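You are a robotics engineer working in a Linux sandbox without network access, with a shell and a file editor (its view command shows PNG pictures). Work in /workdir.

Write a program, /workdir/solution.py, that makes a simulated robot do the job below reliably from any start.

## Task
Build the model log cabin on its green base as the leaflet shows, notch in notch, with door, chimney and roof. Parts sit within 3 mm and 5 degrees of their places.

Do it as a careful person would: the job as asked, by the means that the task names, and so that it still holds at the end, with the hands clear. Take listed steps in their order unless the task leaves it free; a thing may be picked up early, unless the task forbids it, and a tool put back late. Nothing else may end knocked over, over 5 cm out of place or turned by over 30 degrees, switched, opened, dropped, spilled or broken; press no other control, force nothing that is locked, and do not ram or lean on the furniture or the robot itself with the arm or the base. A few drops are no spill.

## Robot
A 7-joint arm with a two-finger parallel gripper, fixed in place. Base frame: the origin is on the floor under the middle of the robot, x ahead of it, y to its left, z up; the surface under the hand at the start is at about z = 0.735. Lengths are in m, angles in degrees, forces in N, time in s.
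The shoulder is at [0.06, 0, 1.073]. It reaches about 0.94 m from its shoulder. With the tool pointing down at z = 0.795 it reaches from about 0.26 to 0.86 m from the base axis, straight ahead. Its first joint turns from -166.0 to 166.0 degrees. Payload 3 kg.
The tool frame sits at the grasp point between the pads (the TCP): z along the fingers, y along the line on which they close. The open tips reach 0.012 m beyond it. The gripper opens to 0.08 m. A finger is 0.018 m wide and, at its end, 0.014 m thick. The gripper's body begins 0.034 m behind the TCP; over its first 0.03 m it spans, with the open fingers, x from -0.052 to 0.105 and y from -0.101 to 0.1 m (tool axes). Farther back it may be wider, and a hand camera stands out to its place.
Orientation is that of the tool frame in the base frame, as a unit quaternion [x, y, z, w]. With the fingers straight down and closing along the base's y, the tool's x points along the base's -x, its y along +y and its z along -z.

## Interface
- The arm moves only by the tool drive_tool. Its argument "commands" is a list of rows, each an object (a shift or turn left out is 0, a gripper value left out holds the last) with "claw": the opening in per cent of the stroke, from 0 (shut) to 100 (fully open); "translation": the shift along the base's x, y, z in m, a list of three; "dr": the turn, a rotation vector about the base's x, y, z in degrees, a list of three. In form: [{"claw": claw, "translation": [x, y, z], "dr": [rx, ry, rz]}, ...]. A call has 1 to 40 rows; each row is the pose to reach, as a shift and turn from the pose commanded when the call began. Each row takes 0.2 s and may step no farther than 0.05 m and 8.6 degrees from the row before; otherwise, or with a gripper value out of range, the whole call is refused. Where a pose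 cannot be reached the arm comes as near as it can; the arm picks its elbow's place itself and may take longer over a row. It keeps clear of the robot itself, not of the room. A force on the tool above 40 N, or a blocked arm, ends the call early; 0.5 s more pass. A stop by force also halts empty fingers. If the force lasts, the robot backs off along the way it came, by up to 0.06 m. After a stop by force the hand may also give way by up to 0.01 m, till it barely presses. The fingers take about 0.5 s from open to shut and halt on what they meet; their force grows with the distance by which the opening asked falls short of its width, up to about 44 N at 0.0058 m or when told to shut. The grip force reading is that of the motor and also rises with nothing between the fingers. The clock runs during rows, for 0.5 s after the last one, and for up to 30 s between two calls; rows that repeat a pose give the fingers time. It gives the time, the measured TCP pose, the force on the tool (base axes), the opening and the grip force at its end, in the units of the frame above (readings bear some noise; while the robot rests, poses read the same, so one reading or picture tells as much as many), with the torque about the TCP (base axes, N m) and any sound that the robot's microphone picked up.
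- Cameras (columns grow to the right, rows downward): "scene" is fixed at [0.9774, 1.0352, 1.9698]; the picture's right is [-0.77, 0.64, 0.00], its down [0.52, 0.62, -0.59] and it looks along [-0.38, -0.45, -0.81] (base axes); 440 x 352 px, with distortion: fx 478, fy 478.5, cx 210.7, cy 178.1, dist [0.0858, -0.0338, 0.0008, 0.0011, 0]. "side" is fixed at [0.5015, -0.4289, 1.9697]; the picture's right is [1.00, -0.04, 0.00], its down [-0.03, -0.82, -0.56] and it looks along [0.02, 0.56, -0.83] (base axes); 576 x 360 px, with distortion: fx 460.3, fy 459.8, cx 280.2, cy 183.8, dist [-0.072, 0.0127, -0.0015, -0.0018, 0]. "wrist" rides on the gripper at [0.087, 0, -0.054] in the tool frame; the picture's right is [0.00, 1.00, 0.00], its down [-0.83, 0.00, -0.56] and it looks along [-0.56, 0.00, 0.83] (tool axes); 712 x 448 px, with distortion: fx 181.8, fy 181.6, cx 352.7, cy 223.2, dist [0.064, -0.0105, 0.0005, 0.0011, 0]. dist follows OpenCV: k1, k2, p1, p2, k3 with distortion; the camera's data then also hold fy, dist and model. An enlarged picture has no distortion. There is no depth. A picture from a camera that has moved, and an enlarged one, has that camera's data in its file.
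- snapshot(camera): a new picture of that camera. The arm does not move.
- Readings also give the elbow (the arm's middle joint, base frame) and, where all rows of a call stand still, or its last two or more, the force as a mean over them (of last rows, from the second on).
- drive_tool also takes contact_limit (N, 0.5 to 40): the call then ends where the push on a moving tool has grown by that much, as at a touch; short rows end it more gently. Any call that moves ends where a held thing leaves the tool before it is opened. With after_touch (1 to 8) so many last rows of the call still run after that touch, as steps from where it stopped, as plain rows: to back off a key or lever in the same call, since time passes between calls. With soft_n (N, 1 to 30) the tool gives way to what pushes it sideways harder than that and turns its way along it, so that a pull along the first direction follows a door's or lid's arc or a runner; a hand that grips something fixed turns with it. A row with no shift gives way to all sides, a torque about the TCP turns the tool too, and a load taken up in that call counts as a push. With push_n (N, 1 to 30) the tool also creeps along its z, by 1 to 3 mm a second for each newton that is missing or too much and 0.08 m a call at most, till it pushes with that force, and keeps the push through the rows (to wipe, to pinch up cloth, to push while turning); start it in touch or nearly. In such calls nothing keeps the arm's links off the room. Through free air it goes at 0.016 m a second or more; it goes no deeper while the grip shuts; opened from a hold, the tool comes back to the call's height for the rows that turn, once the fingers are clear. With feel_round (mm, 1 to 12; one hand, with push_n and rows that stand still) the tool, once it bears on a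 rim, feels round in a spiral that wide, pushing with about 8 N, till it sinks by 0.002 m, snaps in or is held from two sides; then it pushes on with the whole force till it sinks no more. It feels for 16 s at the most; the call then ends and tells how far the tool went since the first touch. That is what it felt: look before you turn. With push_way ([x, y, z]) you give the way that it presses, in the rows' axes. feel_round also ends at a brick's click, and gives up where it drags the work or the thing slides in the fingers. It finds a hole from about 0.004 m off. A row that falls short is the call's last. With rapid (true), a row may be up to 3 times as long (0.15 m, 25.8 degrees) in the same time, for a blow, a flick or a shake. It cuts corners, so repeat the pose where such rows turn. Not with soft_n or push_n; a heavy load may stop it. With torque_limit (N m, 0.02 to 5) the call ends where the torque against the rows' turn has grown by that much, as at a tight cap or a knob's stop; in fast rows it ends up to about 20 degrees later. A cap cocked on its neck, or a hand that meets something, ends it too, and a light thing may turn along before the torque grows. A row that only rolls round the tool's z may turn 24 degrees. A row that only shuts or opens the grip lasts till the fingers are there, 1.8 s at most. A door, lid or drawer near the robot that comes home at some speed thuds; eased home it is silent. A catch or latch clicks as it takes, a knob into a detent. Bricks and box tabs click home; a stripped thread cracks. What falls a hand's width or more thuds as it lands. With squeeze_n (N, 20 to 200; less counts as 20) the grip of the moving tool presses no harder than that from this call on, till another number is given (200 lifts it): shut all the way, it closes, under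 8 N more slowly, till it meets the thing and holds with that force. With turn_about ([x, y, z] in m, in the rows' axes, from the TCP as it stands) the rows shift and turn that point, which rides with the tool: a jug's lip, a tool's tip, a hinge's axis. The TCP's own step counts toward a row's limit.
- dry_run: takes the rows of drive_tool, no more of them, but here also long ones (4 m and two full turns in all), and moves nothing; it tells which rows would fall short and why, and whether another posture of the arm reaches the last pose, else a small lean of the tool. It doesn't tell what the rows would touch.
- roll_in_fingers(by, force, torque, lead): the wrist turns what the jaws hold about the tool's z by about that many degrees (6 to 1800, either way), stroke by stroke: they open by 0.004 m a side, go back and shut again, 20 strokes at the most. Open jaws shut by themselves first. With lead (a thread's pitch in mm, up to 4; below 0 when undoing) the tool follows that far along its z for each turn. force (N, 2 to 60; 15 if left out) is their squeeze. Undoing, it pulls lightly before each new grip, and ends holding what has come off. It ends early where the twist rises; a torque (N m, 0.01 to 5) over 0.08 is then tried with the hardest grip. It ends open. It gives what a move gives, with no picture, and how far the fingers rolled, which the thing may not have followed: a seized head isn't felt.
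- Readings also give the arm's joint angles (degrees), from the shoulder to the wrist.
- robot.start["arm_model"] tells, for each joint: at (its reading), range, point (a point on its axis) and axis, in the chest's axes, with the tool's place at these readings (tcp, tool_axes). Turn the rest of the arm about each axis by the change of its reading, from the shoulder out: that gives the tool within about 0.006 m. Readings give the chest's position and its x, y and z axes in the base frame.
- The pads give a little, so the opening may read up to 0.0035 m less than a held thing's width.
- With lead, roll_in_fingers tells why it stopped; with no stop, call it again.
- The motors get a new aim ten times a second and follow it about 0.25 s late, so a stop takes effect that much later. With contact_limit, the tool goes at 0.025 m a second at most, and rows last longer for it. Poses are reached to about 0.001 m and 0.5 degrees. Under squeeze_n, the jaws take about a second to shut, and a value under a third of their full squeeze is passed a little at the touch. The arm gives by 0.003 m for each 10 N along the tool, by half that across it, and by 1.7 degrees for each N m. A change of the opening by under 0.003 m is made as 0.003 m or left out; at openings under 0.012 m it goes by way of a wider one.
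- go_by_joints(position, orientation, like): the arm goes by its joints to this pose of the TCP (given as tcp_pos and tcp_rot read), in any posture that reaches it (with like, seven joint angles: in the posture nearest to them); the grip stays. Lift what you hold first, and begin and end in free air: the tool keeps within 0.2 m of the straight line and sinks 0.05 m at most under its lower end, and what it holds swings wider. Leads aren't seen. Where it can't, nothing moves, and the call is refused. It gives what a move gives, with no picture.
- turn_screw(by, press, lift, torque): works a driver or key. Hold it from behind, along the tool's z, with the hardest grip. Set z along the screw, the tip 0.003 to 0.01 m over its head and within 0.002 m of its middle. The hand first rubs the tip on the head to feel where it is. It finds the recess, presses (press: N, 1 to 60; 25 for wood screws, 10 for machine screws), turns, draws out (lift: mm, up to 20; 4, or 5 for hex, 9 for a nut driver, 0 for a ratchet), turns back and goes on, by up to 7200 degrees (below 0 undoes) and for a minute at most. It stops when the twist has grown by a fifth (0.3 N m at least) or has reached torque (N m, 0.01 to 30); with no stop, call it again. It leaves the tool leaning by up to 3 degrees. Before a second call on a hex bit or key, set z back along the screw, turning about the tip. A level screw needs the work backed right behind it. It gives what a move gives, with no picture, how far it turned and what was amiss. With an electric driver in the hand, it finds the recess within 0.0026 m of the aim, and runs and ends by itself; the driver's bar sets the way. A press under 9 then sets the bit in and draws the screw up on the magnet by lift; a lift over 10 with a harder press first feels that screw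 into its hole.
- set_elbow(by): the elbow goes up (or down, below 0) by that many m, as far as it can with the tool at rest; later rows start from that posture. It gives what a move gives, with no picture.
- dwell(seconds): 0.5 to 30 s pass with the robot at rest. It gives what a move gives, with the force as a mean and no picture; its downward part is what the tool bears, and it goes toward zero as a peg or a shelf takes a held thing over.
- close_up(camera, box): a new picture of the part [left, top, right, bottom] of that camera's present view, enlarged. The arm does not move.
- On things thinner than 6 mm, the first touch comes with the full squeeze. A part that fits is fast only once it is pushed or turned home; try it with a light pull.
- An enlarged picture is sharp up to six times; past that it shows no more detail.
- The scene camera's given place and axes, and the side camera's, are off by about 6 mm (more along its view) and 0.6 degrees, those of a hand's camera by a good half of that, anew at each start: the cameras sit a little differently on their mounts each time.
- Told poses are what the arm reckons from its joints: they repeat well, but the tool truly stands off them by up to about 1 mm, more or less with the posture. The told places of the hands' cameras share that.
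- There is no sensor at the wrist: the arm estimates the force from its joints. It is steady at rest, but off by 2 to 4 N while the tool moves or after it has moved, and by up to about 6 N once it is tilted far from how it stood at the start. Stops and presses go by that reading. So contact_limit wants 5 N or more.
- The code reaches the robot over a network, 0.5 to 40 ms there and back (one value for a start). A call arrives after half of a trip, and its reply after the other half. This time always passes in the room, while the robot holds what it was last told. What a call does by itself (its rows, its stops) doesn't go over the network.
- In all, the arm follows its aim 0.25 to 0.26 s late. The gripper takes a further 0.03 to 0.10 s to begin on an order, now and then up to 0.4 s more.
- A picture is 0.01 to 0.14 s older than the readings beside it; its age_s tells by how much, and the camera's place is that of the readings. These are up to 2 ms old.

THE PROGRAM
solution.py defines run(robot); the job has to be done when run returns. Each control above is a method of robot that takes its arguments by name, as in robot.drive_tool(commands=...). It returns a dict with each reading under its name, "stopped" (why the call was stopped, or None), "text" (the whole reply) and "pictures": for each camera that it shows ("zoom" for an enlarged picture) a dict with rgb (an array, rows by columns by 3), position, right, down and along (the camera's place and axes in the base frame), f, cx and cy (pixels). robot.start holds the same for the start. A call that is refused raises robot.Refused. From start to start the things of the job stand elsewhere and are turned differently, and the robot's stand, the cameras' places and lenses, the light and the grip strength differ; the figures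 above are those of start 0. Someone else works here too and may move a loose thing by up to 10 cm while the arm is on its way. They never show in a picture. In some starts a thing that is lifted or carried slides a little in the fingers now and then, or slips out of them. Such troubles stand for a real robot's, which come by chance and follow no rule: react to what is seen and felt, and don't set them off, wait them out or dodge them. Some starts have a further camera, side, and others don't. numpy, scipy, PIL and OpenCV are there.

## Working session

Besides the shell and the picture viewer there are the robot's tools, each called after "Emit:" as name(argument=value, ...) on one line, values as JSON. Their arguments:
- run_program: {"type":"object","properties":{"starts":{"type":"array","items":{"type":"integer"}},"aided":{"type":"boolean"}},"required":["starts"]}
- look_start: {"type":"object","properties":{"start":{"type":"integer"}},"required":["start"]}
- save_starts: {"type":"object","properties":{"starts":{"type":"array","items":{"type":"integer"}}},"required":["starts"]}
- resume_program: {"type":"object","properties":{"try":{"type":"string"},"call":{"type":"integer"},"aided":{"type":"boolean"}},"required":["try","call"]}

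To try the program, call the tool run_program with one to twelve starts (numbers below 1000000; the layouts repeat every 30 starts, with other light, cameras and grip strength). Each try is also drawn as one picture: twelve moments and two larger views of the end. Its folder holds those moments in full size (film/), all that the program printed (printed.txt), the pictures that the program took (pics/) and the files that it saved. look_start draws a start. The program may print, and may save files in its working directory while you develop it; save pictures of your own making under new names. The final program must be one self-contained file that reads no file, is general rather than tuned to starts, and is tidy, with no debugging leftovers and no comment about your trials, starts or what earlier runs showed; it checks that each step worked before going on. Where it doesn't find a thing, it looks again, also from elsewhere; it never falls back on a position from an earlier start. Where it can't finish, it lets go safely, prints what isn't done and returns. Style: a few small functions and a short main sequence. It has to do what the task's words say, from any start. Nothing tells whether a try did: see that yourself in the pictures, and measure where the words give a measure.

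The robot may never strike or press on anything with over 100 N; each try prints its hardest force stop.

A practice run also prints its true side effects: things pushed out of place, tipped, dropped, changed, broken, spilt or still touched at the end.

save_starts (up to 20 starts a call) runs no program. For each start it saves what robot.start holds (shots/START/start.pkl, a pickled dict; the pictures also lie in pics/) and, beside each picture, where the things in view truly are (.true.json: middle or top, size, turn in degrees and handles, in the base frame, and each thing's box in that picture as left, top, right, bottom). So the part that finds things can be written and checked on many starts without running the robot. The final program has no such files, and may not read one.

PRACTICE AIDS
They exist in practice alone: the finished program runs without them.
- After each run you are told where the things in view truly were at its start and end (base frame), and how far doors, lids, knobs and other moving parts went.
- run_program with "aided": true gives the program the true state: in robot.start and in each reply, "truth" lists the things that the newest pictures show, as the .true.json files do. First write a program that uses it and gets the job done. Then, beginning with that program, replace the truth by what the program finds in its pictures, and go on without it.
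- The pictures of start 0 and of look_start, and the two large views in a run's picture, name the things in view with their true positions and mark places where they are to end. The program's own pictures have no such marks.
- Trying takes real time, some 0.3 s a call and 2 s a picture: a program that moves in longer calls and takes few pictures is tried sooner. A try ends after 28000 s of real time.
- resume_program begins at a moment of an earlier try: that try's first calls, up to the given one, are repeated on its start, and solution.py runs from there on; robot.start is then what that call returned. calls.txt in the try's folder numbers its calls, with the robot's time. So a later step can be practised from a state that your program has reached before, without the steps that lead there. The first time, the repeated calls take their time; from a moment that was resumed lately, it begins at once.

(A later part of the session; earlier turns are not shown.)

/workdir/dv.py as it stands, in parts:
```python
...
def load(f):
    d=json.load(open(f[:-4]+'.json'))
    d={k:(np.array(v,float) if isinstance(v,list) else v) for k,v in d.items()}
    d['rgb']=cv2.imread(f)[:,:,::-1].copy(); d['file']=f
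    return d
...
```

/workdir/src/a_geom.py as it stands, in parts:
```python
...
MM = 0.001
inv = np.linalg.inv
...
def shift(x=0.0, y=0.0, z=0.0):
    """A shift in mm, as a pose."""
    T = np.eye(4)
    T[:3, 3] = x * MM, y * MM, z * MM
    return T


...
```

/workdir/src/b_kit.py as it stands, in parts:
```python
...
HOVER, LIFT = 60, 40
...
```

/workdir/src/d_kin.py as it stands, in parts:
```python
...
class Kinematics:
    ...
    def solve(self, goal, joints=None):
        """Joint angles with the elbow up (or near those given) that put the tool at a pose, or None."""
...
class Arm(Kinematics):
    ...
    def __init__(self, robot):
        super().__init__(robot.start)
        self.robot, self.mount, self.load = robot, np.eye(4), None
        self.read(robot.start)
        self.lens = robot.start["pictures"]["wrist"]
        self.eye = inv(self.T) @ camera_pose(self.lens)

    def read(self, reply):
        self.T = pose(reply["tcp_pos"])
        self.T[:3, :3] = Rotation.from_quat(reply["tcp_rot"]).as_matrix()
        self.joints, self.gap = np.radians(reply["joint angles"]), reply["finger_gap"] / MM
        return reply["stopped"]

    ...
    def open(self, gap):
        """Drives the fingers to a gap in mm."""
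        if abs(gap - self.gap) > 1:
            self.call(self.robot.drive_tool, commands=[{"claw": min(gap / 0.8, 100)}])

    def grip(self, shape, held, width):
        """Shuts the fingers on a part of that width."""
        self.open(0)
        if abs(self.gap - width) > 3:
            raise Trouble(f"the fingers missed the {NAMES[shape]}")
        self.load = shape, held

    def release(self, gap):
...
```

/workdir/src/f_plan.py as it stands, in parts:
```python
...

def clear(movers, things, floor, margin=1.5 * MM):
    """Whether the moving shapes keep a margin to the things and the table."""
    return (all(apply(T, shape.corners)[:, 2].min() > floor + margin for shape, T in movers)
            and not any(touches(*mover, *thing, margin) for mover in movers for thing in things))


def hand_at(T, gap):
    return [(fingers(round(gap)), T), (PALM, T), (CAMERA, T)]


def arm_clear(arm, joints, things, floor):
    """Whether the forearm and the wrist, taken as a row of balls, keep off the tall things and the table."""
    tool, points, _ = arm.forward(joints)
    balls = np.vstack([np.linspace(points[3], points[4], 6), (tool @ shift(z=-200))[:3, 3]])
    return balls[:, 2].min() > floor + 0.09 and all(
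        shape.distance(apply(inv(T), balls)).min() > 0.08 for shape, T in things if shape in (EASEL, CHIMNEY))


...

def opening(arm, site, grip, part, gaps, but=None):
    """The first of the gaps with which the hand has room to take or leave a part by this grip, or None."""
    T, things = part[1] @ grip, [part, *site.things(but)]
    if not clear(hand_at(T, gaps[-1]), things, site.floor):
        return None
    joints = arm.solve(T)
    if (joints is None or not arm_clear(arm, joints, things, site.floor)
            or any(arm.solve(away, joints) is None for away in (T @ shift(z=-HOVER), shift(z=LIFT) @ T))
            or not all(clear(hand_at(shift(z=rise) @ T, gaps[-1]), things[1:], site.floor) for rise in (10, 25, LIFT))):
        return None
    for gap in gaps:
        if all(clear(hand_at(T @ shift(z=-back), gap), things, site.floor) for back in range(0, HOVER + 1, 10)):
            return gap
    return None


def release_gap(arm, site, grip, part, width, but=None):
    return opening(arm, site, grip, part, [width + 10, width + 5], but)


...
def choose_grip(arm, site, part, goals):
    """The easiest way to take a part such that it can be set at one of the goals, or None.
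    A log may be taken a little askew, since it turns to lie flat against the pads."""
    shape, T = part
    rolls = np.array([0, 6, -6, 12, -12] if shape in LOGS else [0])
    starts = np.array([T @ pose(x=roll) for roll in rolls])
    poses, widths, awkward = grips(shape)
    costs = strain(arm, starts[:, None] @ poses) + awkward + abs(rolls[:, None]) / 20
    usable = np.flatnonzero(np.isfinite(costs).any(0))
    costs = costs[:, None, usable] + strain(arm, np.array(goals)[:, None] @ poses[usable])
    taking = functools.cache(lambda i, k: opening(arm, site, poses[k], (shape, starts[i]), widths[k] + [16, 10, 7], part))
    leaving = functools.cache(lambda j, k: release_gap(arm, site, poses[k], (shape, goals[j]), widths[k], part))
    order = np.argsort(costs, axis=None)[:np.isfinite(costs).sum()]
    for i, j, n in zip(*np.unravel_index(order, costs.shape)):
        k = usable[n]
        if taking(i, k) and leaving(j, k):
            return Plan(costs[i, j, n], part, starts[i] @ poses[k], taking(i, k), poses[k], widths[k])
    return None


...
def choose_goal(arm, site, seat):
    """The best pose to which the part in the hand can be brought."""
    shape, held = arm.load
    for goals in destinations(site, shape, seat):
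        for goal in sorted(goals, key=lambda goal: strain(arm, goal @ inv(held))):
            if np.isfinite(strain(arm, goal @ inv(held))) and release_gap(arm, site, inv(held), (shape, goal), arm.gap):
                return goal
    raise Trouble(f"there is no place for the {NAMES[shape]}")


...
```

```bash
cd /workdir && cat src/g_job.py src/z_debug.py; cat mk.sh; cat lib.py; cat t15.py
```

```text
# ---------------------------------------------------------------- Finding the things

def yaw_of(T):
    return np.degrees(np.arctan2(T[1, 0], T[0, 0]))


def patch(frame, middle, half, top=0):
    """The corners of a patch of the table, given in mm."""
    return apply(frame @ shift(*middle), block((-half[0], half[0]), (-half[1], half[1]), (TABLE, top)))


def base_candidates(arm, view, ground, half):
    found = search(view, ground, half, [(BASE, [pose(z=yaw) for yaw in range(0, 360, 3)], 3)])
    return [T for _, _, T in found]


def find_base(arm):
    """Finds the base in the scene camera, or else in a sweep of the hand, and checks it from above."""
    level = pose((0, 0, SURFACE - TABLE * MM))
    arm.move(pose((0, 0, max(0, level[2, 3] + HIGH - arm.T[2, 3]))) @ arm.T)
    height, width = arm.robot.start["pictures"]["scene"]["rgb"].shape[:2]
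    scene = View(arm.robot.close_up(camera="scene", box=[0, 0, width - 1, height - 1])["pictures"]["zoom"])
    places = [T @ shift(y=-90) @ CROSSWISE for T in base_candidates(arm, scene, level @ shift(x=400), (0.5, 0.8))]
    for place in places + [level @ pose(z=heading) @ shift(x=450) for heading in (45, 0, -45, 90, -90)]:
        with contextlib.suppress(Trouble):
            overlook(arm, Site(level), place[:3, 3], HIGH, yaw_of(place))
            view = arm.look(patch(place, (90, 0), (250, 300)))
            guesses = base_candidates(arm, view, place @ shift(x=90), (0.22, 0.25))
            score, base = measure(BASE, guesses or [place], view, (), 6 * MM, (0.05, 0.05, 0.02, 1e-4, 1e-4, 0.5))
            if score > 0.3:
                return base
    raise Trouble("the base is not in sight")


def survey_views(arm, site, y=-90, turned=90):
    """Views of the whole table in patches, each with its middle and its half sizes."""
    views = []
    for x in (-340, 340, 0):
        overlook(arm, site, (site.base @ shift(x, y))[:3, 3], HIGH, yaw_of(site.base) + turned)
        for middle in ((x, -140), (x, 110)):
            views.append((arm.look(patch(site.base, middle, (300, 180), 60 if x or middle[1] < 0 else 260)), middle, (300, 160)))
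    return views


def find_fixtures(site, views):
    """Finds the mat and the leaflet."""
    poses = [pose(z=yaw) for yaw in np.arange(-24, 25, 1.5)]
    found = search(views[-1], site.base @ shift(0, 170, TABLE), (0.25, 0.12), [(LEAFLET, poses, 8)])
    fits = [fit(LEAFLET, T, views, 6 * MM, slack=LEVEL) for _, _, T in found]
    leaflet = max(fits, key=lambda T: likeness(LEAFLET, T, views), default=None)
    if leaflet is None or likeness(LEAFLET, leaflet, views) < 0.3:
        raise Trouble("the leaflet is not in sight")
    mat = fit(MAT, site.base @ shift(12, -49, TABLE), views, 12 * MM, [(BASE, site.base)], LEVEL)
    site.fixtures = [(MAT, mat), (EASEL, leaflet)]


def feel_base(arm, site):
    """Touches the base with the fingertips. Gives how much higher it is than it looked."""
    touch = site.base @ shift(z=12) @ pose(y=180, z=90)
    arm.open(0)
    travel(arm, site, shift(z=20) @ touch)
    if not arm.reach(shift(z=-18) @ touch, stride=0.002, contact_limit=6):
        raise Trouble("the base was not felt")
    rise = pose((0, 0, (arm.T - touch)[2, 3]))
    arm.move(shift(z=HOVER) @ arm.T)
    return rise


def set_up(arm):
    """Finds the base, calibrates the hand camera on it and finds everything else."""
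    site = Site(find_base(arm))
    patches = survey_views(arm, site)
    views = [view for view, _, _ in patches]
    find_fixtures(site, views)
    close = []
    for yaw in (0, 180, 90):
        travel(arm, site, site.base @ shift(13, -30, 170) @ pose(y=180, z=yaw) @ shift(x=-30))
        close.append(arm.look(apply(site.base, BASE.corners)))
    arm.mount, site.base = calibrate(site.base, views + close)
    rise = feel_base(arm, site)
    arm.mount, site.base = arm.mount @ inv(close[0].T) @ rise @ close[0].T, rise @ site.base
    for view in views:
        view.T = rise @ view.T
    find_fixtures(site, views)
    for found in patches[:-1]:
        site.study(*found)
    confirm(arm, site)
    return site


def look_around(arm, site, point, half=150, turned=0):
    """Looks closely at the table round a point, and replaces what was known of the parts there."""
    heading = np.degrees(np.arctan2(*(point - arm.shoulder)[1::-1]))
    middle = apply(inv(site.base), point)[:2] / MM
    overlook(arm, site, (site.base @ shift(*middle))[:3, 3], 0.11 + half * MM, heading + turned)
    view = arm.look(patch(site.base, middle, (half + 70, half + 70), 40))
    site.forget(lambda part: np.all(abs(apply(inv(site.base) @ part[1], part[0].middle)[:2] / MM - middle) < half - 10))
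    site.study(view, middle, (half, half))


def confirm(arm, site):
    """Takes a closer look at the parts that were seen only poorly."""
    visited = []
    for _ in range(8):
        places = [part[1][:3, 3] for score, part in site.sightings if score < 0.52 and site.holds(part)]
        places = [place for place in places if all(norm(place - other) > 0.04 for other in visited)]
        if not places:
            return
        visited.append(places[0])
        with contextlib.suppress(Trouble):
            look_around(arm, site, places[0], 60)


# ---------------------------------------------------------------- Building

def sight(arm, site, part):
    """Measures a loose part from where the hand is, and looks around for it if it is gone. Gives the part."""
    shape, T = part
    view = arm.look(apply(T, shape.corners))
    score, seen = measure(shape, alike(shape, T), view, site.things(part))
    log("sight", shape, score, seen, view)
    site.forget(lambda other: other is part or overlap(other, part) > 0.35 and not site.holds(other))
    if score < 0.35:
        raise Trouble(f"the {NAMES[shape]} is not where it was")
    return site.note(score + 0.3, shape, seen)


def measure_load(arm, site, view):
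    """Measures how the part lies in the fingers."""
    shape, held = arm.load
    score, T = measure(shape, [arm.T @ held], view, (), 3 * MM)
    if score < 0.5:
        slid = [arm.T @ shift(x=x, z=z) @ pose(y=tilt) @ held for x, z, tilt in SLIDES]
        score, T = measure(shape, [T, *slid, *alike(shape, T)], view, ())
    log("load", shape, score, T, view, inv(arm.T) @ T @ inv(held))
    if score < 0.3:
        raise Trouble(f"the {NAMES[shape]} does not show in the fingers")
    arm.load = shape, inv(arm.T) @ T


def measure_base(site, view, others=()):
    score, base = measure(BASE, [site.base], view, [*site.fixed[1:], *others], 2 * MM, STEADY)
    log("base", BASE, score, base, view, inv(site.base) @ base)
    if score > 0.3:
        site.base = base


def take(arm, site, shape, seat):
    """Picks up a part, after a look at it from just above."""
    plan = choose_part(arm, site, shape, seat)
    for _ in range(3):
        site.focus = plan.part[1][:3, 3]
        arm.open(plan.gap)
        travel(arm, site, plan.tool @ shift(z=-HOVER))
        part = sight(arm, site, plan.part)
        if near(part[1], plan.part[1], 3, 3):
            break
        plan = choose_part(arm, site, shape, seat)
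    else:
        raise Trouble(f"the {NAMES[shape]} does not stay put")
    tool = part[1] @ inv(plan.part[1]) @ plan.tool
    log("take", shape, plan.cost, tool, None, plan.grip)
    arm.move(tool @ shift(z=-30))
    arm.move(tool, contact_limit=8)
    site.forget(lambda other: other is part)
    arm.grip(shape, inv(plan.grip), plan.width)
    arm.move(shift(z=LIFT) @ arm.T)
    measure_load(arm, site, arm.look(apply(arm.T @ arm.load[1], shape.corners)))


def set_down(arm, site, goal):
    """Lowers the part in the hand to a pose (in the cabin's frame) and lets it go."""
    shape = arm.load[0]
    site.focus = (site.base @ goal)[:3, 3]
    travel(arm, site, shift(z=25) @ site.base @ goal @ inv(arm.load[1]))
    for _ in range(3):
        view = arm.look(np.vstack([apply(arm.T @ arm.load[1], shape.corners), apply(site.base, BASE.corners)]))
        measure_load(arm, site, view)
        measure_base(site, view, [(shape, arm.T @ arm.load[1])])
        tool = site.base @ goal @ inv(arm.load[1])
        steady = norm((tool - arm.T)[:2, 3]) < 2 * MM and norm(turn(arm.T, tool)) < 1.5
        arm.move(shift(z=15) @ tool)
        if steady:
            break
    gap = release_gap(arm, site, inv(arm.load[1]), (shape, site.base @ goal), arm.gap)
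    if not gap:
        raise Trouble(f"the fingers have no room to set the {NAMES[shape]} down")
    stopped = arm.reach(tool, stride=0.003, contact_limit=6)
    log("down", shape, stopped, arm.T @ arm.load[1], None, inv(tool) @ arm.T)
    if (arm.T - tool)[2, 3] > 2.5 * MM or arm.gap < 4:
        raise Trouble(f"the {NAMES[shape]} does not go down: {stopped}")
    arm.release(gap)
    arm.move(arm.T @ shift(z=-HOVER))


def seated(arm, site, shape, goal, seat):
    """Looks at a part that was let go, and tells whether it sits in the seat. If not, it counts as loose."""
    view = arm.look(np.vstack([apply(site.base @ goal, shape.corners), apply(site.base, BASE.corners)]))
    measure_base(site, view, [(shape, site.base @ goal)])
    score, T = measure(shape, alike(shape, site.base @ goal), view, site.fixed, 2 * MM)
    log("seated", shape, score, T, view, inv(site.base @ goal) @ T)
    if score < 0.3:
        raise Trouble(f"the {NAMES[shape]} is not where it was let go")
    if any(near(T, twin, 2.3, 8 if shape in LOGS else 4) for twin in twins(shape, site.base @ seat)):
        return True
    site.note(score + 0.3, shape, T)
    return False


def recover(arm, site):
    """Backs off after a failed step and looks at what has become of the part."""
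    arm.reach(arm.T)
    if arm.load and arm.gap > 4:
        arm.reach(shift(z=LIFT) @ arm.T)
        return
    arm.release(min(arm.gap + 8, 80))
    arm.reach(arm.T @ shift(z=-HOVER))
    look_around(arm, site, site.focus)


def build_in(arm, site, shape, seat):
    """Brings a part to its seat, by way of the mat if it has to be gripped anew."""
    for attempt in range(12):
        try:
            if not arm.load:
                take(arm, site, shape, seat)
            goal = inv(site.base) @ choose_goal(arm, site, seat)
            set_down(arm, site, goal)
            if seated(arm, site, shape, goal, seat):
                return site.built.append((shape, seat))
        except Trouble as trouble:
            print(f"Trying again: {trouble}")
            with contextlib.suppress(Trouble):
                recover(arm, site)
    raise Trouble(f"the {NAMES[shape]} could not be seated")


def run(robot):
    arm = Arm(robot)
    site = set_up(arm)
    log("setup", BASE, 0, site.base, None, arm.mount, site)
    for shape, seat in STEPS:
        build_in(arm, site, shape, seat)
    arm.move(shift(z=100) @ arm.T)


import pickle as _pickle
_S = {"n": 0, "site": None, "log": []}
_np = np.set_printoptions(suppress=True, linewidth=200)


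def _show(T):
    import warnings
    warnings.simplefilter("ignore")
    return np.r_[T[:3, 3] * 1e3, Rotation.from_matrix(T[:3, :3]).as_euler("xyz", degrees=True)].round(1)


def log(tag, shape, score, T, view=None, extra=None, site=None):
    if site:
        _S["site"] = site
        _S["B"] = site.base
        for sc, part in site.sightings:
            if site.holds(part):
                print("   ", NAMES[part[0]], round(sc, 2), _show(inv(site.base) @ part[1]))
        _pickle.dump((site.base, [(n, T) for n, (_, T) in zip(("MAT", "EASEL"), site.fixtures)],
                      [(k, T) for s, T in site.loose for k, v in globals().items() if v is s]), open("site.pkl", "wb"))
    B = np.eye(4) if site or "B" not in _S else _S["B"]
    print(tag, NAMES.get(shape, ""), round(score, 2) if isinstance(score, float) else str(score)[:40], _show(inv(B) @ T),
          "" if extra is None else _show(extra), "" if view is None else f"pic{view.number}")
    if view is not None:
        _S["log"].append((tag, [k for k, v in globals().items() if v is shape][0], T, view.number, view.T))
        _pickle.dump(_S["log"], open("log.pkl", "wb"))


_init = View.__init__


def _counted(self, *a, **k):
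    _init(self, *a, **k)
    self.number = _S["n"]
    _S["n"] += 1


View.__init__ = _counted
cat /workdir/src/*.py > /workdir/solution.py
import sys,time,glob,os,pickle,warnings; warnings.simplefilter('ignore')
for f in sorted(glob.glob('/workdir/src/*.py')): exec(compile(open(f).read(),f,'exec'))
from dv import load; from mont import mont; from truthlib import truth
np.set_printoptions(suppress=True,linewidth=200)
NAME={globals()[k]:k for k in 'BASE MAT LEAFLET EASEL LONG SHORT RIDGE GABLE PANEL DOOR CHIMNEY PALM CAMERA'.split()}
KIND={'long toy log':LONG,'short toy log':SHORT,'toy gable':GABLE,'toy roof panel':PANEL,'toy ridge pole':RIDGE,'toy chimney':CHIMNEY}
def show(T): return np.r_[T[:3,3]*1e3,Rotation.from_matrix(T[:3,:3]).as_euler('xyz',degrees=True)].round(1)
def start(s): return pickle.load(open(f'/workdir/shots/{s%30}/start.pkl','rb'))
def wrist_view(p,s,mount=np.eye(4),gap=80):
    st=start(s); T=pose(st['tcp_pos']); T[:3,:3]=Rotation.from_quat(st['tcp_rot']).as_matrix()
    tool=camera_pose(p)@inv(inv(T)@camera_pose(st['pictures']['wrist']))
    v=View(p,mount,[(fingers(gap),tool),(PALM,tool@shift(z=-2))]); v.rgb=p['rgb']; v.tool=tool; return v
def draw(v,items,s=1,im=None,col=(255,255,0)):
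    if im is None: im=cv2.resize(v.rgb[:,:,::-1],None,fx=s,fy=s,interpolation=cv2.INTER_CUBIC)
    for shape,T in items:
        i=v.visible(shape,T,[o for o in items if o[1] is not T])
        for p in v.project(apply(T,shape.point[i]))[0]: cv2.circle(im,tuple(np.round(((p+.5)*s-.5)*8).astype(int)),6,col,-1,cv2.LINE_AA,3)
    return im
def zooms(run): return [load(f) for f in sorted(glob.glob(f'/workdir/runs/{run}/pics/*zoom.png'))]
def truebase(s):
    b=[t for t in truth(s%30) if 'base' in t['name']][0]
    return pose((*b['centre'][:2],.762),z=b['yaw'])@pose((-.0135,0,0))
exec(open('lib.py').read())
class R: pass
for s in sys.argv[1:]:
    B,fx,lo=pickle.load(open(f'tmp/site_{s}.pkl','rb')); S=Site(B); S.fixtures=[(globals()[a],b) for a,b in fx]; s=int(s)
    for a,b in lo: S.note(1,globals()[a],b)
    r=R(); r.start=start(s); arm=Arm(r); print('==',s)
    lean=lambda T: round(np.degrees(np.arccos(-T[2,2])))
    for shape,seat in STEPS:
        for n in range(6):
            t0=time.time()
            try: plan=choose_part(arm,S,shape,seat)
            except Trouble as e: print('!!!',NAME[shape],e,[show(inv(B)@p[1]) for p in S.loose if p[0] is shape]); S.forget(lambda p:p is [q for q in S.loose if q[0] is shape][0]); break
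            S.forget(lambda p:p is plan.part); arm.load=shape,inv(plan.grip); arm.gap=plan.width-.6
            try: goal=choose_goal(arm,S,seat)
            except Trouble as e: print('!!!',e); break
            direct=norm((goal-B@seat)[:3,3])<.001
            arm.T=shift(z=LIFT)@plan.tool; arm.joints=arm.solve(arm.T)
            try: up,c=find_route(arm,S,shift(z=25)@goal@plan.grip); route=(round((up-arm.T)[2,3]*1e3),len(c))
            except Trouble as e: route='NO ROUTE'
            if not direct or lean(plan.tool)>5 or time.time()-t0>4 or route=='NO ROUTE' or len(sys.argv)==2: print(NAME[shape],show(inv(B)@plan.part[1]),'lean',lean(plan.tool),lean(goal@plan.grip),plan.gap,show(plan.grip),'' if direct else show(inv(B)@goal),route,f'{time.time()-t0:.1f}s')
            if direct: break
            S.note(1,shape,S.grounded(shape,goal,type('V',(),{'T':shift(z=9999)@goal})))
        S.built.append((shape,seat))
```

```bash
cd /workdir && python - <<'E'
import re
p='src/f_plan.py'; s=open(p).read()
s=s.replace('''def opening(arm, site, grip, part, gaps, but=None):
    """The first of the gaps with which the hand has room to take or leave a part by this grip, or None."""
    T, things = part[1] @ grip, [part, *site.things(but)]
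    if not clear(hand_at(T, gaps[-1]), things, site.floor):
        return None
    joints = arm.solve(T)
    if (joints is None or not arm_clear(arm, joints, things, site.floor)
            or any(arm.solve(away, joints) is None for away in (T @ shift(z=-HOVER), shift(z=LIFT) @ T))
            or not all(clear(hand_at(shift(z=rise) @ T, gaps[-1]), things[1:], site.floor) for rise in (10, 25, LIFT))):
        return None
    for gap in gaps:
        if all(clear(hand_at(T @ shift(z=-back), gap), things, site.floor) for back in range(0, HOVER + 1, 10)):
            return gap
    return None


def release_gap(arm, site, grip, part, width, but=None):
    return opening(arm, site, grip, part, [width + 10, width + 5], but)
''','''def opening(arm, site, grip, part, gaps, but=None, margin=1.5 * MM):
    """The first of the gaps with which the hand has room to take or leave a part by this grip, or None."""
    T, others = part[1] @ grip, site.things(but)

    def room(tool, gap, things=(part, *others)):
        return clear(hand_at(tool, gap), things, site.floor, margin)

    joints = arm.solve(T) if room(T, gaps[-1]) else None
    if (joints is None or not arm_clear(arm, joints, others, site.floor)
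            or any(arm.solve(away, joints) is None for away in (T @ shift(z=-HOVER), shift(z=LIFT) @ T))
            or not all(room(shift(z=rise) @ T, gaps[-1], others) for rise in (10, 25, LIFT))):
        return None
    return next((gap for gap in gaps if all(room(T @ shift(z=-back), gap) for back in range(0, HOVER + 1, 10))), None)


def release_gap(arm, site, goal):
    """The gap with which the part in the hand can be let go at a pose, or None."""
    shape, held = arm.load
    return opening(arm, site, inv(held), (shape, goal), arm.width + LEAVING, margin=0)
''')
s=s.replace("opening(arm, site, poses[k], (shape, starts[i]), widths[k] + [16, 10, 7], part))","opening(arm, site, poses[k], (shape, starts[i]), widths[k] + TAKING, part))")
s=s.replace("release_gap(arm, site, poses[k], (shape, goals[j]), widths[k], part))","opening(arm, site, poses[k], (shape, goals[j]), widths[k] + LEAVING, part))")
s=s.replace("release_gap(arm, site, inv(held), (shape, goal), arm.gap):","release_gap(arm, site, goal):")
s=s.replace('''def clear(movers''','''# By how many mm the fingers may open wider than a part, the best first.
TAKING, LEAVING = np.array([16, 10, 7]), np.array([10, 5])


def clear(movers''',1)
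open(p,'w').write(s)
p='src/d_kin.py'; s=open(p).read()
s=s.replace("self.robot, self.mount, self.load = robot, np.eye(4), None","self.robot, self.mount, self.load, self.width = robot, np.eye(4), None, 0")
s=s.replace("        self.load = shape, held\n","        self.load, self.width = (shape, held), width\n")
open(p,'w').write(s)
p='src/g_job.py'; s=open(p).read()
s=s.replace("gap = release_gap(arm, site, inv(arm.load[1]), (shape, site.base @ goal), arm.gap)","gap = release_gap(arm, site, site.base @ goal)")
open(p,'w').write(s)
s=open('t15.py').read().replace("arm.gap=plan.width-.6","arm.gap=plan.width-.6; arm.width=plan.width"); open('t15.py','w').write(s)
E
sh mk.sh; time python t15.py 0 2>&1 | tail -30
```

```text
== 0
LONG [-227.5 -170.    -6.   180.    -0.     0. ] lean 0 0 39 [ 0.  0. -4.  0.  0.  0.]  (2, 2) 0.6s
LONG [-227.4  -70.    -5.9   -0.    -0.1    0. ] lean 0 0 39 [-36.6   0.    4.  180.    0.    0. ]  (2, 2) 1.1s
SHORT [ 251.8 -120.    -5.8  180.     0.3    0.1] lean 0 0 39 [ 0.  0. -4.  0.  0.  0.]  (13, 2) 0.5s
SHORT [ 252.5 -169.8   -5.7  180.    -0.3    0. ] lean 0 0 39 [ 0.  0. -4.  0.  0.  0.]  (13, 4) 0.5s
LONG [-227.5 -119.9   -6.   180.    -0.1   -0. ] lean 0 0 39 [ 0.  0. -4.  0.  0.  0.]  (25, 2) 0.4s
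LONG [-228.4  -20.3   -5.5  180.    -0.5   -0.2] lean 0 0 39 [ 0.  0. -4.  0.  0.  0.]  (24, 2) 0.4s
SHORT [251.7 -70.2  -5.5 180.    0.5   0.2] lean 0 0 39 [-68.   0.  -4.   0.   0.   0.]  (35, 2) 0.3s
SHORT [251.7 -20.4  -5.3  -0.    0.6   0.3] lean 1 0 33 [-68.   0.   4. 180.   0.   0.]  (55, 2) 0.4s
LONG [-228.4   30.    -5.9  180.    -0.5   -0.2] lean 1 0 39 [ 0.  0. -4.  0.  0.  0.]  (47, 2) 0.3s
LONG [-393.   135.1  -10.1    0.     3.   144.7] lean 13 15 39 [-85.1   0.    7.7 180.   15.  180. ]  (47, 4) 0.4s
CHIMNEY [409.6  32.6 -17.9  -0.2   0.  113.9] lean 0 0 52 [ -0.   0. 114. 180.   0. 180.]  (43, 2) 0.4s
DOOR [-379.5   51.1  -17.9   -0.7   -0.1    1. ] lean 1 0 56 [ -0.  -4.  52. 180.   0. -90.]  (73, 2) 0.9s
GABLE [252.6  79.6  -5.9   0.4  -0.2  -0.1] lean 0 0 30.5 [-46.    0.   27.3 180.    0.    0. ]  (129, 2) 1.1s
GABLE [252.5  30.1  -6.    0.7   0.2   0.1] lean 1 0 30.5 [ -0.   0.  35. 180.   0.   0.]  (79, 4) 0.4s
!!! RIDGE no ridge pole can be gripped [array([  12.1, -159.9,  -10.1,   -0. ,   -0.3,    0. ])]
PANEL [ 405.  -130.   -11.     0.5    0.8   96.4] lean 1 0 28 [ -0.   0.  19. 180.   0. 180.] [395.5 -76.4  -9.4   0.   -0.1  90. ] (0, 2) 2.4s
PANEL [395.5 -76.4 -11.7   0.   -0.1  90. ] lean 0 0 28 [ -0.   0.  19. 180.   0. 180.] [395.5 -76.4  -9.4   0.   -0.1  90. ] (0, 2) 2.1s
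PANEL [395.5 -76.4 -11.7   0.   -0.1  90. ] lean 0 0 28 [ -0.   0.  19. 180.   0. 180.] [395.5 -76.4  -9.4   0.   -0.1  90. ] (0, 2) 2.1s
PANEL [395.5 -76.4 -11.7   0.   -0.1  90. ] lean 0 0 28 [ -0.   0.  19. 180.   0. 180.] [395.5 -76.4  -9.4   0.   -0.1  90. ] (0, 2) 2.2s
PANEL [395.5 -76.4 -11.7   0.   -0.1  90. ] lean 0 0 28 [ -0.   0.  19. 180.   0. 180.] [395.5 -76.4  -9.4   0.   -0.1  90. ] (0, 2) 2.2s
PANEL [395.5 -76.4 -11.7   0.   -0.1  90. ] lean 0 0 28 [ -0.   0.  19. 180.   0. 180.] [395.5 -76.4  -9.4   0.   -0.1  90. ] (0, 2) 2.2s
PANEL [395.5 -76.4 -11.7   0.   -0.1  90. ] lean 0 29 28 [ -0.   0.  19. 180.   0. 180.]  (114, 4) 0.5s
real	0m27.788s
user	0m27.851s
sys	0m0.094s
```

Emit:
run_program(starts=[0], aided=true)

```text
start 0: the program crashed; ended at 290 s after 228 calls; force stops 0; side effects: cabin long0 is still touched; picture: runs/011_start0/film.png
truly, at the start (base frame, m): model cabin base middle [0.541, 0.418, 0.759], turned -45.0 degrees; long toy log middle [0.25, 0.469, 0.756], turned -45.0 degrees; long toy log middle [0.285, 0.504, 0.756], turned -45.0 degrees; short toy log middle [0.589, 0.13, 0.756], turned -45.0 degrees; short toy log middle [0.624, 0.165, 0.756], turned -45.0 degrees; long toy log middle [0.32, 0.54, 0.756], turned -45.0 degrees; long toy log middle [0.356, 0.575, 0.756], turned -45.0 degrees; short toy log middle [0.66, 0.2, 0.756], turned -45.0 degrees; short toy log middle [0.695, 0.236, 0.756], turned -45.0 degrees; long toy log middle [0.391, 0.61, 0.756], turned -45.0 degrees; long toy log middle [0.348, 0.802, 0.752], turned -80.0 degrees; toy gable middle [0.73, 0.271, 0.775], turned -45.0 degrees; toy roof panel middle [0.177, 0.723, 0.752], turned 125.0 degrees; toy gable middle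 [0.766, 0.306, 0.775], turned -45.0 degrees; toy roof panel middle [0.725, 0.05, 0.756], turned -128.0 degrees; toy ridge pole middle [0.426, 0.306, 0.752], turned -45.0 degrees
truly, at the end (base frame, m): model cabin base middle [0.541, 0.418, 0.759], turned -45.0 degrees; long toy log middle [0.562, 0.46, 0.837], turned -45.0 degrees; long toy log middle [0.563, 0.461, 0.774], turned -45.0 degrees; short toy log middle [0.489, 0.47, 0.787], turned -135.0 degrees; short toy log middle [0.573, 0.386, 0.787], turned -135.0 degrees; long toy log middle [0.32, 0.54, 0.756], turned -45.0 degrees; long toy log middle [0.356, 0.575, 0.756], turned -45.0 degrees; short toy log middle [0.66, 0.2, 0.756], turned -45.0 degrees; short toy log middle [0.695, 0.236, 0.756], turned -45.0 degrees; long toy log middle [0.5, 0.397, 0.774], turned -45.0 degrees; long toy log middle [0.348, 0.802, 0.752], turned -80.0 degrees; toy gable middle [0.73, 0.271, 0.775], turned -45.0 degrees; toy roof panel middle [0.177, 0.723, 0.752], turned 125.0 degrees; toy gable middle [0.766, 0.306, 0.775], turned -45.0 degrees; toy roof panel middle [0.725, 0.05, 0.756], turned -128.0 degrees; toy ridge pole middle [0.426, 0.306, 0.752], turned -45.0 degrees
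Trying again: the long log does not go down: None
load long log 0.59 [ 0.1 45.2 59.2  0.9  0.2 -0. ] [ 0.  -0.1 -0.4  0.6 -0.1  0. ] pic55
base  0.62 [ 0.   0.2  0.1  0.3 -0.1 -0.1] [-0.   0.2  0.2 -0.  -0.  -0. ] pic55
down long log stopped in row 7: the force on the tool  [-0.4 45.4 37.3  0.4 -0.2  0. ] [-0.4 -0.2 -3.1  0.1  0.1 -0.1] 
Trying again: the long log does not go down: stopped in row 7: the force on the tool changed by as much as was asked; the commanded pose now lies on the row's line, as far along as the tool got
load long log 0.6 [ 0.2 45.9 58.1 -0.2  0.2 -0.1] [-0.2 -0.2  0.2 -0.5  0.   0. ] pic56
base  0.63 [-0.1  0.4  0.1  0.3 -0.1 -0.1] [-0.1  0.2  0.  -0.  -0.  -0. ] pic56
down long log stopped in row 7: the force on the tool  [-0.1 45.1 36.9  0.5 -0.2 -0.2] [-0.   0.2 -2.7  0.1  0.1  0.1] 
Trying again: the long log does not go down: stopped in row 7: the force on the tool changed by as much as was asked; the commanded pose now lies on the row's line, as far along as the tool got
load long log 0.58 [-0.3 45.4 59.5  0.6  0.3 -0. ] [ 0.3 -0.1  0.   0.3 -0.1 -0. ] pic57
base  0.63 [ 0.2  0.2 -0.   0.3 -0.1 -0. ] [ 0.3 -0.2 -0.1 -0.   0.   0. ] pic57
down long log stopped in row 7: the force on the tool  [ 0.  45.8 36.9  0.2 -0.  -0. ] [-0.1 -0.6 -2.8 -0.1 -0.1 -0. ] 
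Trying again: the long log does not go down: stopped in row 7: the force on the tool changed by as much as was asked; the commanded pose now lies on the row's line, as far along as the tool got
load long log 0.58 [ 0.5 45.3 56.2 -1.2 -0.3 -0.1] [-0.1  0.1  2.7 -1.5  0.2  0.1] pic58
base  0.62 [ 0.1  0.3 -0.1  0.3 -0.1 -0.1] [-0.1  0.1 -0.1 -0.  -0.  -0. ] pic58
load long log 0.59 [ 0.1 45.1 49.1  1.1 -0.1 -0.1] [-0.3  0.1  0.1  0.7 -0.1 -0.2] pic59
base  0.57 [-0.2  0.2 -0.1  0.3 -0.1 -0. ] [-0.4 -0.1 -0.   0.  -0.   0. ] pic59
down long log None [-0.3 45.1 36.8  0.3 -0.1  0. ] [-0.  -0.  -2.7  0.  -0.  -0.1] 
Trying again: the long log does not go down: None
Traceback (most recent call last):
  File "solution.py", line 1170, in run
    build_in(arm, site, shape, seat)
    ~~~~~~~~^^^^^^^^^^^^^^^^^^^^^^^^
  File "solution.py", line 1162, in build_in
    raise Trouble(f"the {NAMES[shape]} could not be seated")
<run_path>.Trouble: the long log could not be seated
```

```bash
cd /workdir && head -75 runs/011_start0/printed.txt | cut -c1-170
```

```text
    long log 0.63 [-228.7  -19.9   -5.3   -0.    -0.8   -0.2]
    long log 0.61 [-228.3   30.3   -5.7  180.    -0.3   -0.2]
    long log 0.56 [-392.7  135.5  -10.2    0.     3.   144.7]
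    roof panel 0.61 [-457.8  -41.7  -15.1    1.4    6.4  170.1]
    door 0.72 [-379.6   50.8  -17.9    1.2   -0.2 -178.5]
    roof panel 0.62 [ 405.  -130.2   -9.7   -4.1    1.7   96.3]
    short log 0.59 [252.5 -19.6  -6.   -0.    0.   -0.1]
    gable 0.68 [252.5  30.2  -5.7   1.1   0.2   0.2]
    gable 0.6 [252.5  79.9  -5.9   0.9   0.1  -0. ]
    chimney 0.63 [409.8  33.5 -17.8  -0.5  -0.3 114.4]
    long log 0.64 [-227.  -169.7   -5.5   -0.    -0.4    0.1]
    long log 0.58 [-227.  -119.5   -5.7   -0.    -0.2   -0. ]
    long log 0.53 [-226.9  -70.1   -4.1   -0.    -1.3   -0.3]
    short log 0.66 [ 251.5 -169.6   -5.4   -0.     0.4    0. ]
    short log 0.62 [ 250.9 -119.6   -5.2   -0.     0.7    0.1]
    short log 0.62 [250.8 -70.   -5.1 180.    0.7   0.3]
    ridge pole 0.58 [  11.8 -159.7   -8.8   -0.    -1.4    0.1]
setup  0 [531.  428.1 762.1   0.   -0.  -45. ] [ 1.6 -2.5  0.6 -0.   0.3 -0.1] 
sight long log 0.72 [-228.  -119.8   -6.2   -3.6   -0.2   -0.1]  pic11
take long log 0.28 [-228.  -119.8   -2.2  180.    -0.2   -0.1] [ -0.   0.   4. 180.   0.   0.] 
load long log 0.62 [-228.  -119.8   33.5    5.3   -0.1    0.1] [ 0.2 -0.  -0.2  5.6  0.1  0.3] pic12
load long log 0.52 [ 0.2 44.6 36.  -6.   0.3  0. ] [-0.   0.  -0.2 -6.  -0.2 -0.2] pic13
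base  0.74 [ 0.2  0.2  0.3  0.1 -0.1 -0. ] [ 0.2  0.2  0.3  0.1 -0.1 -0. ] pic13
load long log 0.56 [-0.4 45.8 26.4  2.9 -0.3 -0.2] [ 0.3 -0.   0.7  2.9  0.1  0.2] pic14
base  0.71 [ 0.1  0.2 -0.3  0.1 -0.1 -0.1] [-0.  -0.1 -0.5 -0.  -0.  -0. ] pic14
load long log 0.56 [ 0.8 44.3 26.6 -1.2  0.  -0.2] [-0.1  0.2 -0.2 -1.3  0.  -0.1] pic15
base  0.71 [-0.1 -0.1 -0.1  0.1 -0.1 -0.1] [-0.2 -0.3  0.2  0.   0.   0. ] pic15
down long log None [-0.3 44.8 11.9  0.4 -0.2 -0.2] [-0.3  0.  -0.6  0.3  0.1  0.1] 
base  0.73 [-0.1  0.2  0.3  0.2 -0.1 -0. ] [-0.   0.3  0.3  0.1 -0.   0. ] pic16
seated long log 0.71 [ -0.3  45.3  12.7 179.1  -0.3  -0.2] [ -0.2   0.2   1.  178.9  -0.2  -0.2] pic16
sight long log 0.74 [-228.1   29.9   -6.4  176.9   -0.1   -0.1]  pic17
take long log 0.83 [-264.7   30.    -2.5  180.    -0.1   -0.1] [-36.6   0.   -4.    0.    0.    0. ] 
load long log 0.59 [-228.4   29.6   33.9 -178.5    0.     0.2] [-0.2 -0.3 -0.   1.  -0.2 -0.3] pic18
load long log 0.53 [   0.4  -45.1   35.9 -178.8   -0.1   -0. ] [ 0.7  0.4 -0.1  0.9  0.1  0. ] pic19
base  0.72 [ 0.1 -0.2 -0.2  0.1 -0.1 -0.1] [ 0.2 -0.3 -0.5 -0.1 -0.  -0.1] pic19
down long log None [  0.1 -44.3  12.8 179.9  -0.1  -0. ] [ 0.1 -0.8 -1.9 -0.2 -0.  -0.1] 
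base  0.74 [-0.1 -0.1 -0.3 -0.  -0.1 -0. ] [-0.2  0.  -0.1 -0.1  0.   0.1] pic20
seated long log 0.75 [ -0.2 -44.1  12.3 179.9  -0.1  -0.1] [-0.1 -1.  -1.3 -0.  -0.   0.1] pic20
sight short log 0.7 [ 251.8 -170.4   -6.5  146.4   -0.    -0.1]  pic21
sight short log 0.69 [ 251.7 -120.2   -6.6  175.8   -0.1   -0.1]  pic22
sight short log 0.7 [ 251.8 -120.2   -6.2  175.    -0.1   -0.1]  pic23
take short log 0.3 [ 251.8 -120.2   -2.2  180.    -0.1   -0.1] [ 0.  0. -4.  0.  0.  0.] 
load short log 0.61 [ 251.6 -120.6   32.6 -175.3   -0.1   -0.1] [ 0.3  0.3  0.9  4.8 -0.1 -0.1] pic24
load short log 0.71 [ 59.9   0.1  47.9 171.8   0.1 -89.9] [-0.1 -1.1 -0.5 -8.4 -0.1 -0. ] pic25
base  0.66 [ 0.2  0.  -0.2  0.  -0.  -0. ] [0.3 0.2 0.1 0.1 0.1 0. ] pic25
load short log 0.69 [  60.1   -0.3   37.9 -177.4   -0.   -89.9] [ 0.3  0.6  0.2  2.6  0.  -0.1] pic26
base  0.68 [-0.1  0.  -0.3  0.   0.  -0. ] [-0.4  0.  -0.1  0.   0.1 -0. ] pic26
load short log 0.68 [ 60.1  -0.   37.4 178.2   0.2 -90.4] [-0.2 -0.4  0.1 -1.7  0.1  0. ] pic27
base  0.69 [ 0.1  0.2 -0.3  0.1  0.1 -0. ] [0.2 0.2 0.  0.  0.  0. ] pic27
down short log stopped in row 6: the force on the tool  [ 60.    0.5  24.7 179.8  -0.2 -89.9] [-0.3 -0.1 -2.5 -0.1  0.2 -0.1] 
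base  0.68 [ 0.1  0.2 -0.1  0.  -0.  -0. ] [-0.  -0.1  0.2 -0.1 -0.1  0. ] pic28
seated short log 0.75 [ 59.7   0.7  24.6 175.5   0.  -90. ] [-0.5  0.4 -2.2 -4.6 -0.  -0. ] pic28
sight short log 0.72 [ 252.1 -170.4   -6.6  173.5   -0.1   -0.1]  pic29
sight short log 0.71 [ 251.8 -170.2   -6.6   -6.2   -0.1   -0.1]  pic30
sight short log 0.72 [ 251.9 -170.2   -6.6   -5.6   -0.1   -0.1]  pic31
take short log 0.31 [ 251.9 -170.2   -2.6  180.    -0.1   -0.1] [ -0.   0.   4. 180.   0.   0.] 
load short log 0.57 [ 251.3 -170.3   33.3    4.6   -0.1   -0.1] [-0.1  0.1  0.4  5.  -0.1 -0.1] pic32
load short log 0.67 [-59.7   0.9  48.5  -7.   -0.1 -90.6] [-0.3 -0.8 -0.1 -7.4 -0.1  0.1] pic33
base  0.61 [ 0.1  0.2 -0.1 -0.   0.1  0.1] [ 0.   0.   0.  -0.   0.1  0.1] pic33
load short log 0.67 [-59.9  -0.1  37.   -0.3  -0.2 -89.7] [ 0.  -0.1 -0.1  0.2 -0.  -0.1] pic34
base  0.65 [ 0.1  0.2 -0.1 -0.   0.1  0. ] [ 0.  -0.   0.1  0.   0.1 -0. ] pic34
down short log stopped in row 7: the force on the tool  [-59.1   1.1  25.    0.   -0.  -89.7] [-0.9 -0.7 -2.3  0.2  0.  -0.3] 
base  0.67 [ 0.1  0.1  0.  -0.1  0.1  0. ] [-0.1 -0.1  0.1 -0.1 -0.  -0. ] pic35
seated short log 0.7 [-59.5   1.2  24.5  -3.9   0.  -89.7] [-1.   0.4  1.8 -3.8  0.1  0.3] pic35
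sight long log 0.72 [-228.  -170.    -6.3   -4.1   -0.1   -0. ]  pic36
take long log 0.29 [-228.  -170.    -2.3  180.    -0.1   -0. ] [ -0.   0.   4. 180.   0.   0.] 
load long log 0.62 [-228.2 -169.    33.6    5.4   -0.1    0. ] [0.2 0.1 0.2 5.2 0.  0.3] pic37
load long log 0.57 [-0.2 44.9 59.2 -4.3  0.3 -0.1] [ 0.2 -0.2  0.2 -4.1 -0.1 -0. ] pic38
base  0.6 [ 0.2  0.3 -0.1  0.   0.  -0.2] [ 0.2  0.2 -0.2  0.1 -0.1 -0.2] pic38
load long log 0.59 [ 0.9 46.1 48.2  1.1 -0.2 -0.1] [-0.2  0.2  0.   1.1  0.1 -0. ] pic39
base  0.55 [ 0.   0.3  0.1  0.1 -0.  -0.1] [-0.2 -0.1  0.3  0.1 -0.   0.1] pic39
down long log stopped in row 6: the force on the tool  [-0.  45.4 36.9  0.3 -0.1 -0.1] [-0.1 -0.1 -2.8  0.2  0.   0. ] 
Trying again: the long log does not go down: stopped in row 6: the force on the tool changed by as much as was asked; the commanded pose now lies on the row's line, as fa
load long log 0.57 [-0.  45.7 59.5 -0.9  0.  -0.1] [ 0.1 -0.2  0.1 -1.3 -0.1 -0. ] pic40
base  0.62 [ 0.1  0.2 -0.   0.2 -0.1 -0.1] [ 0.1 -0.  -0.2  0.1 -0.   0. ] pic40
```

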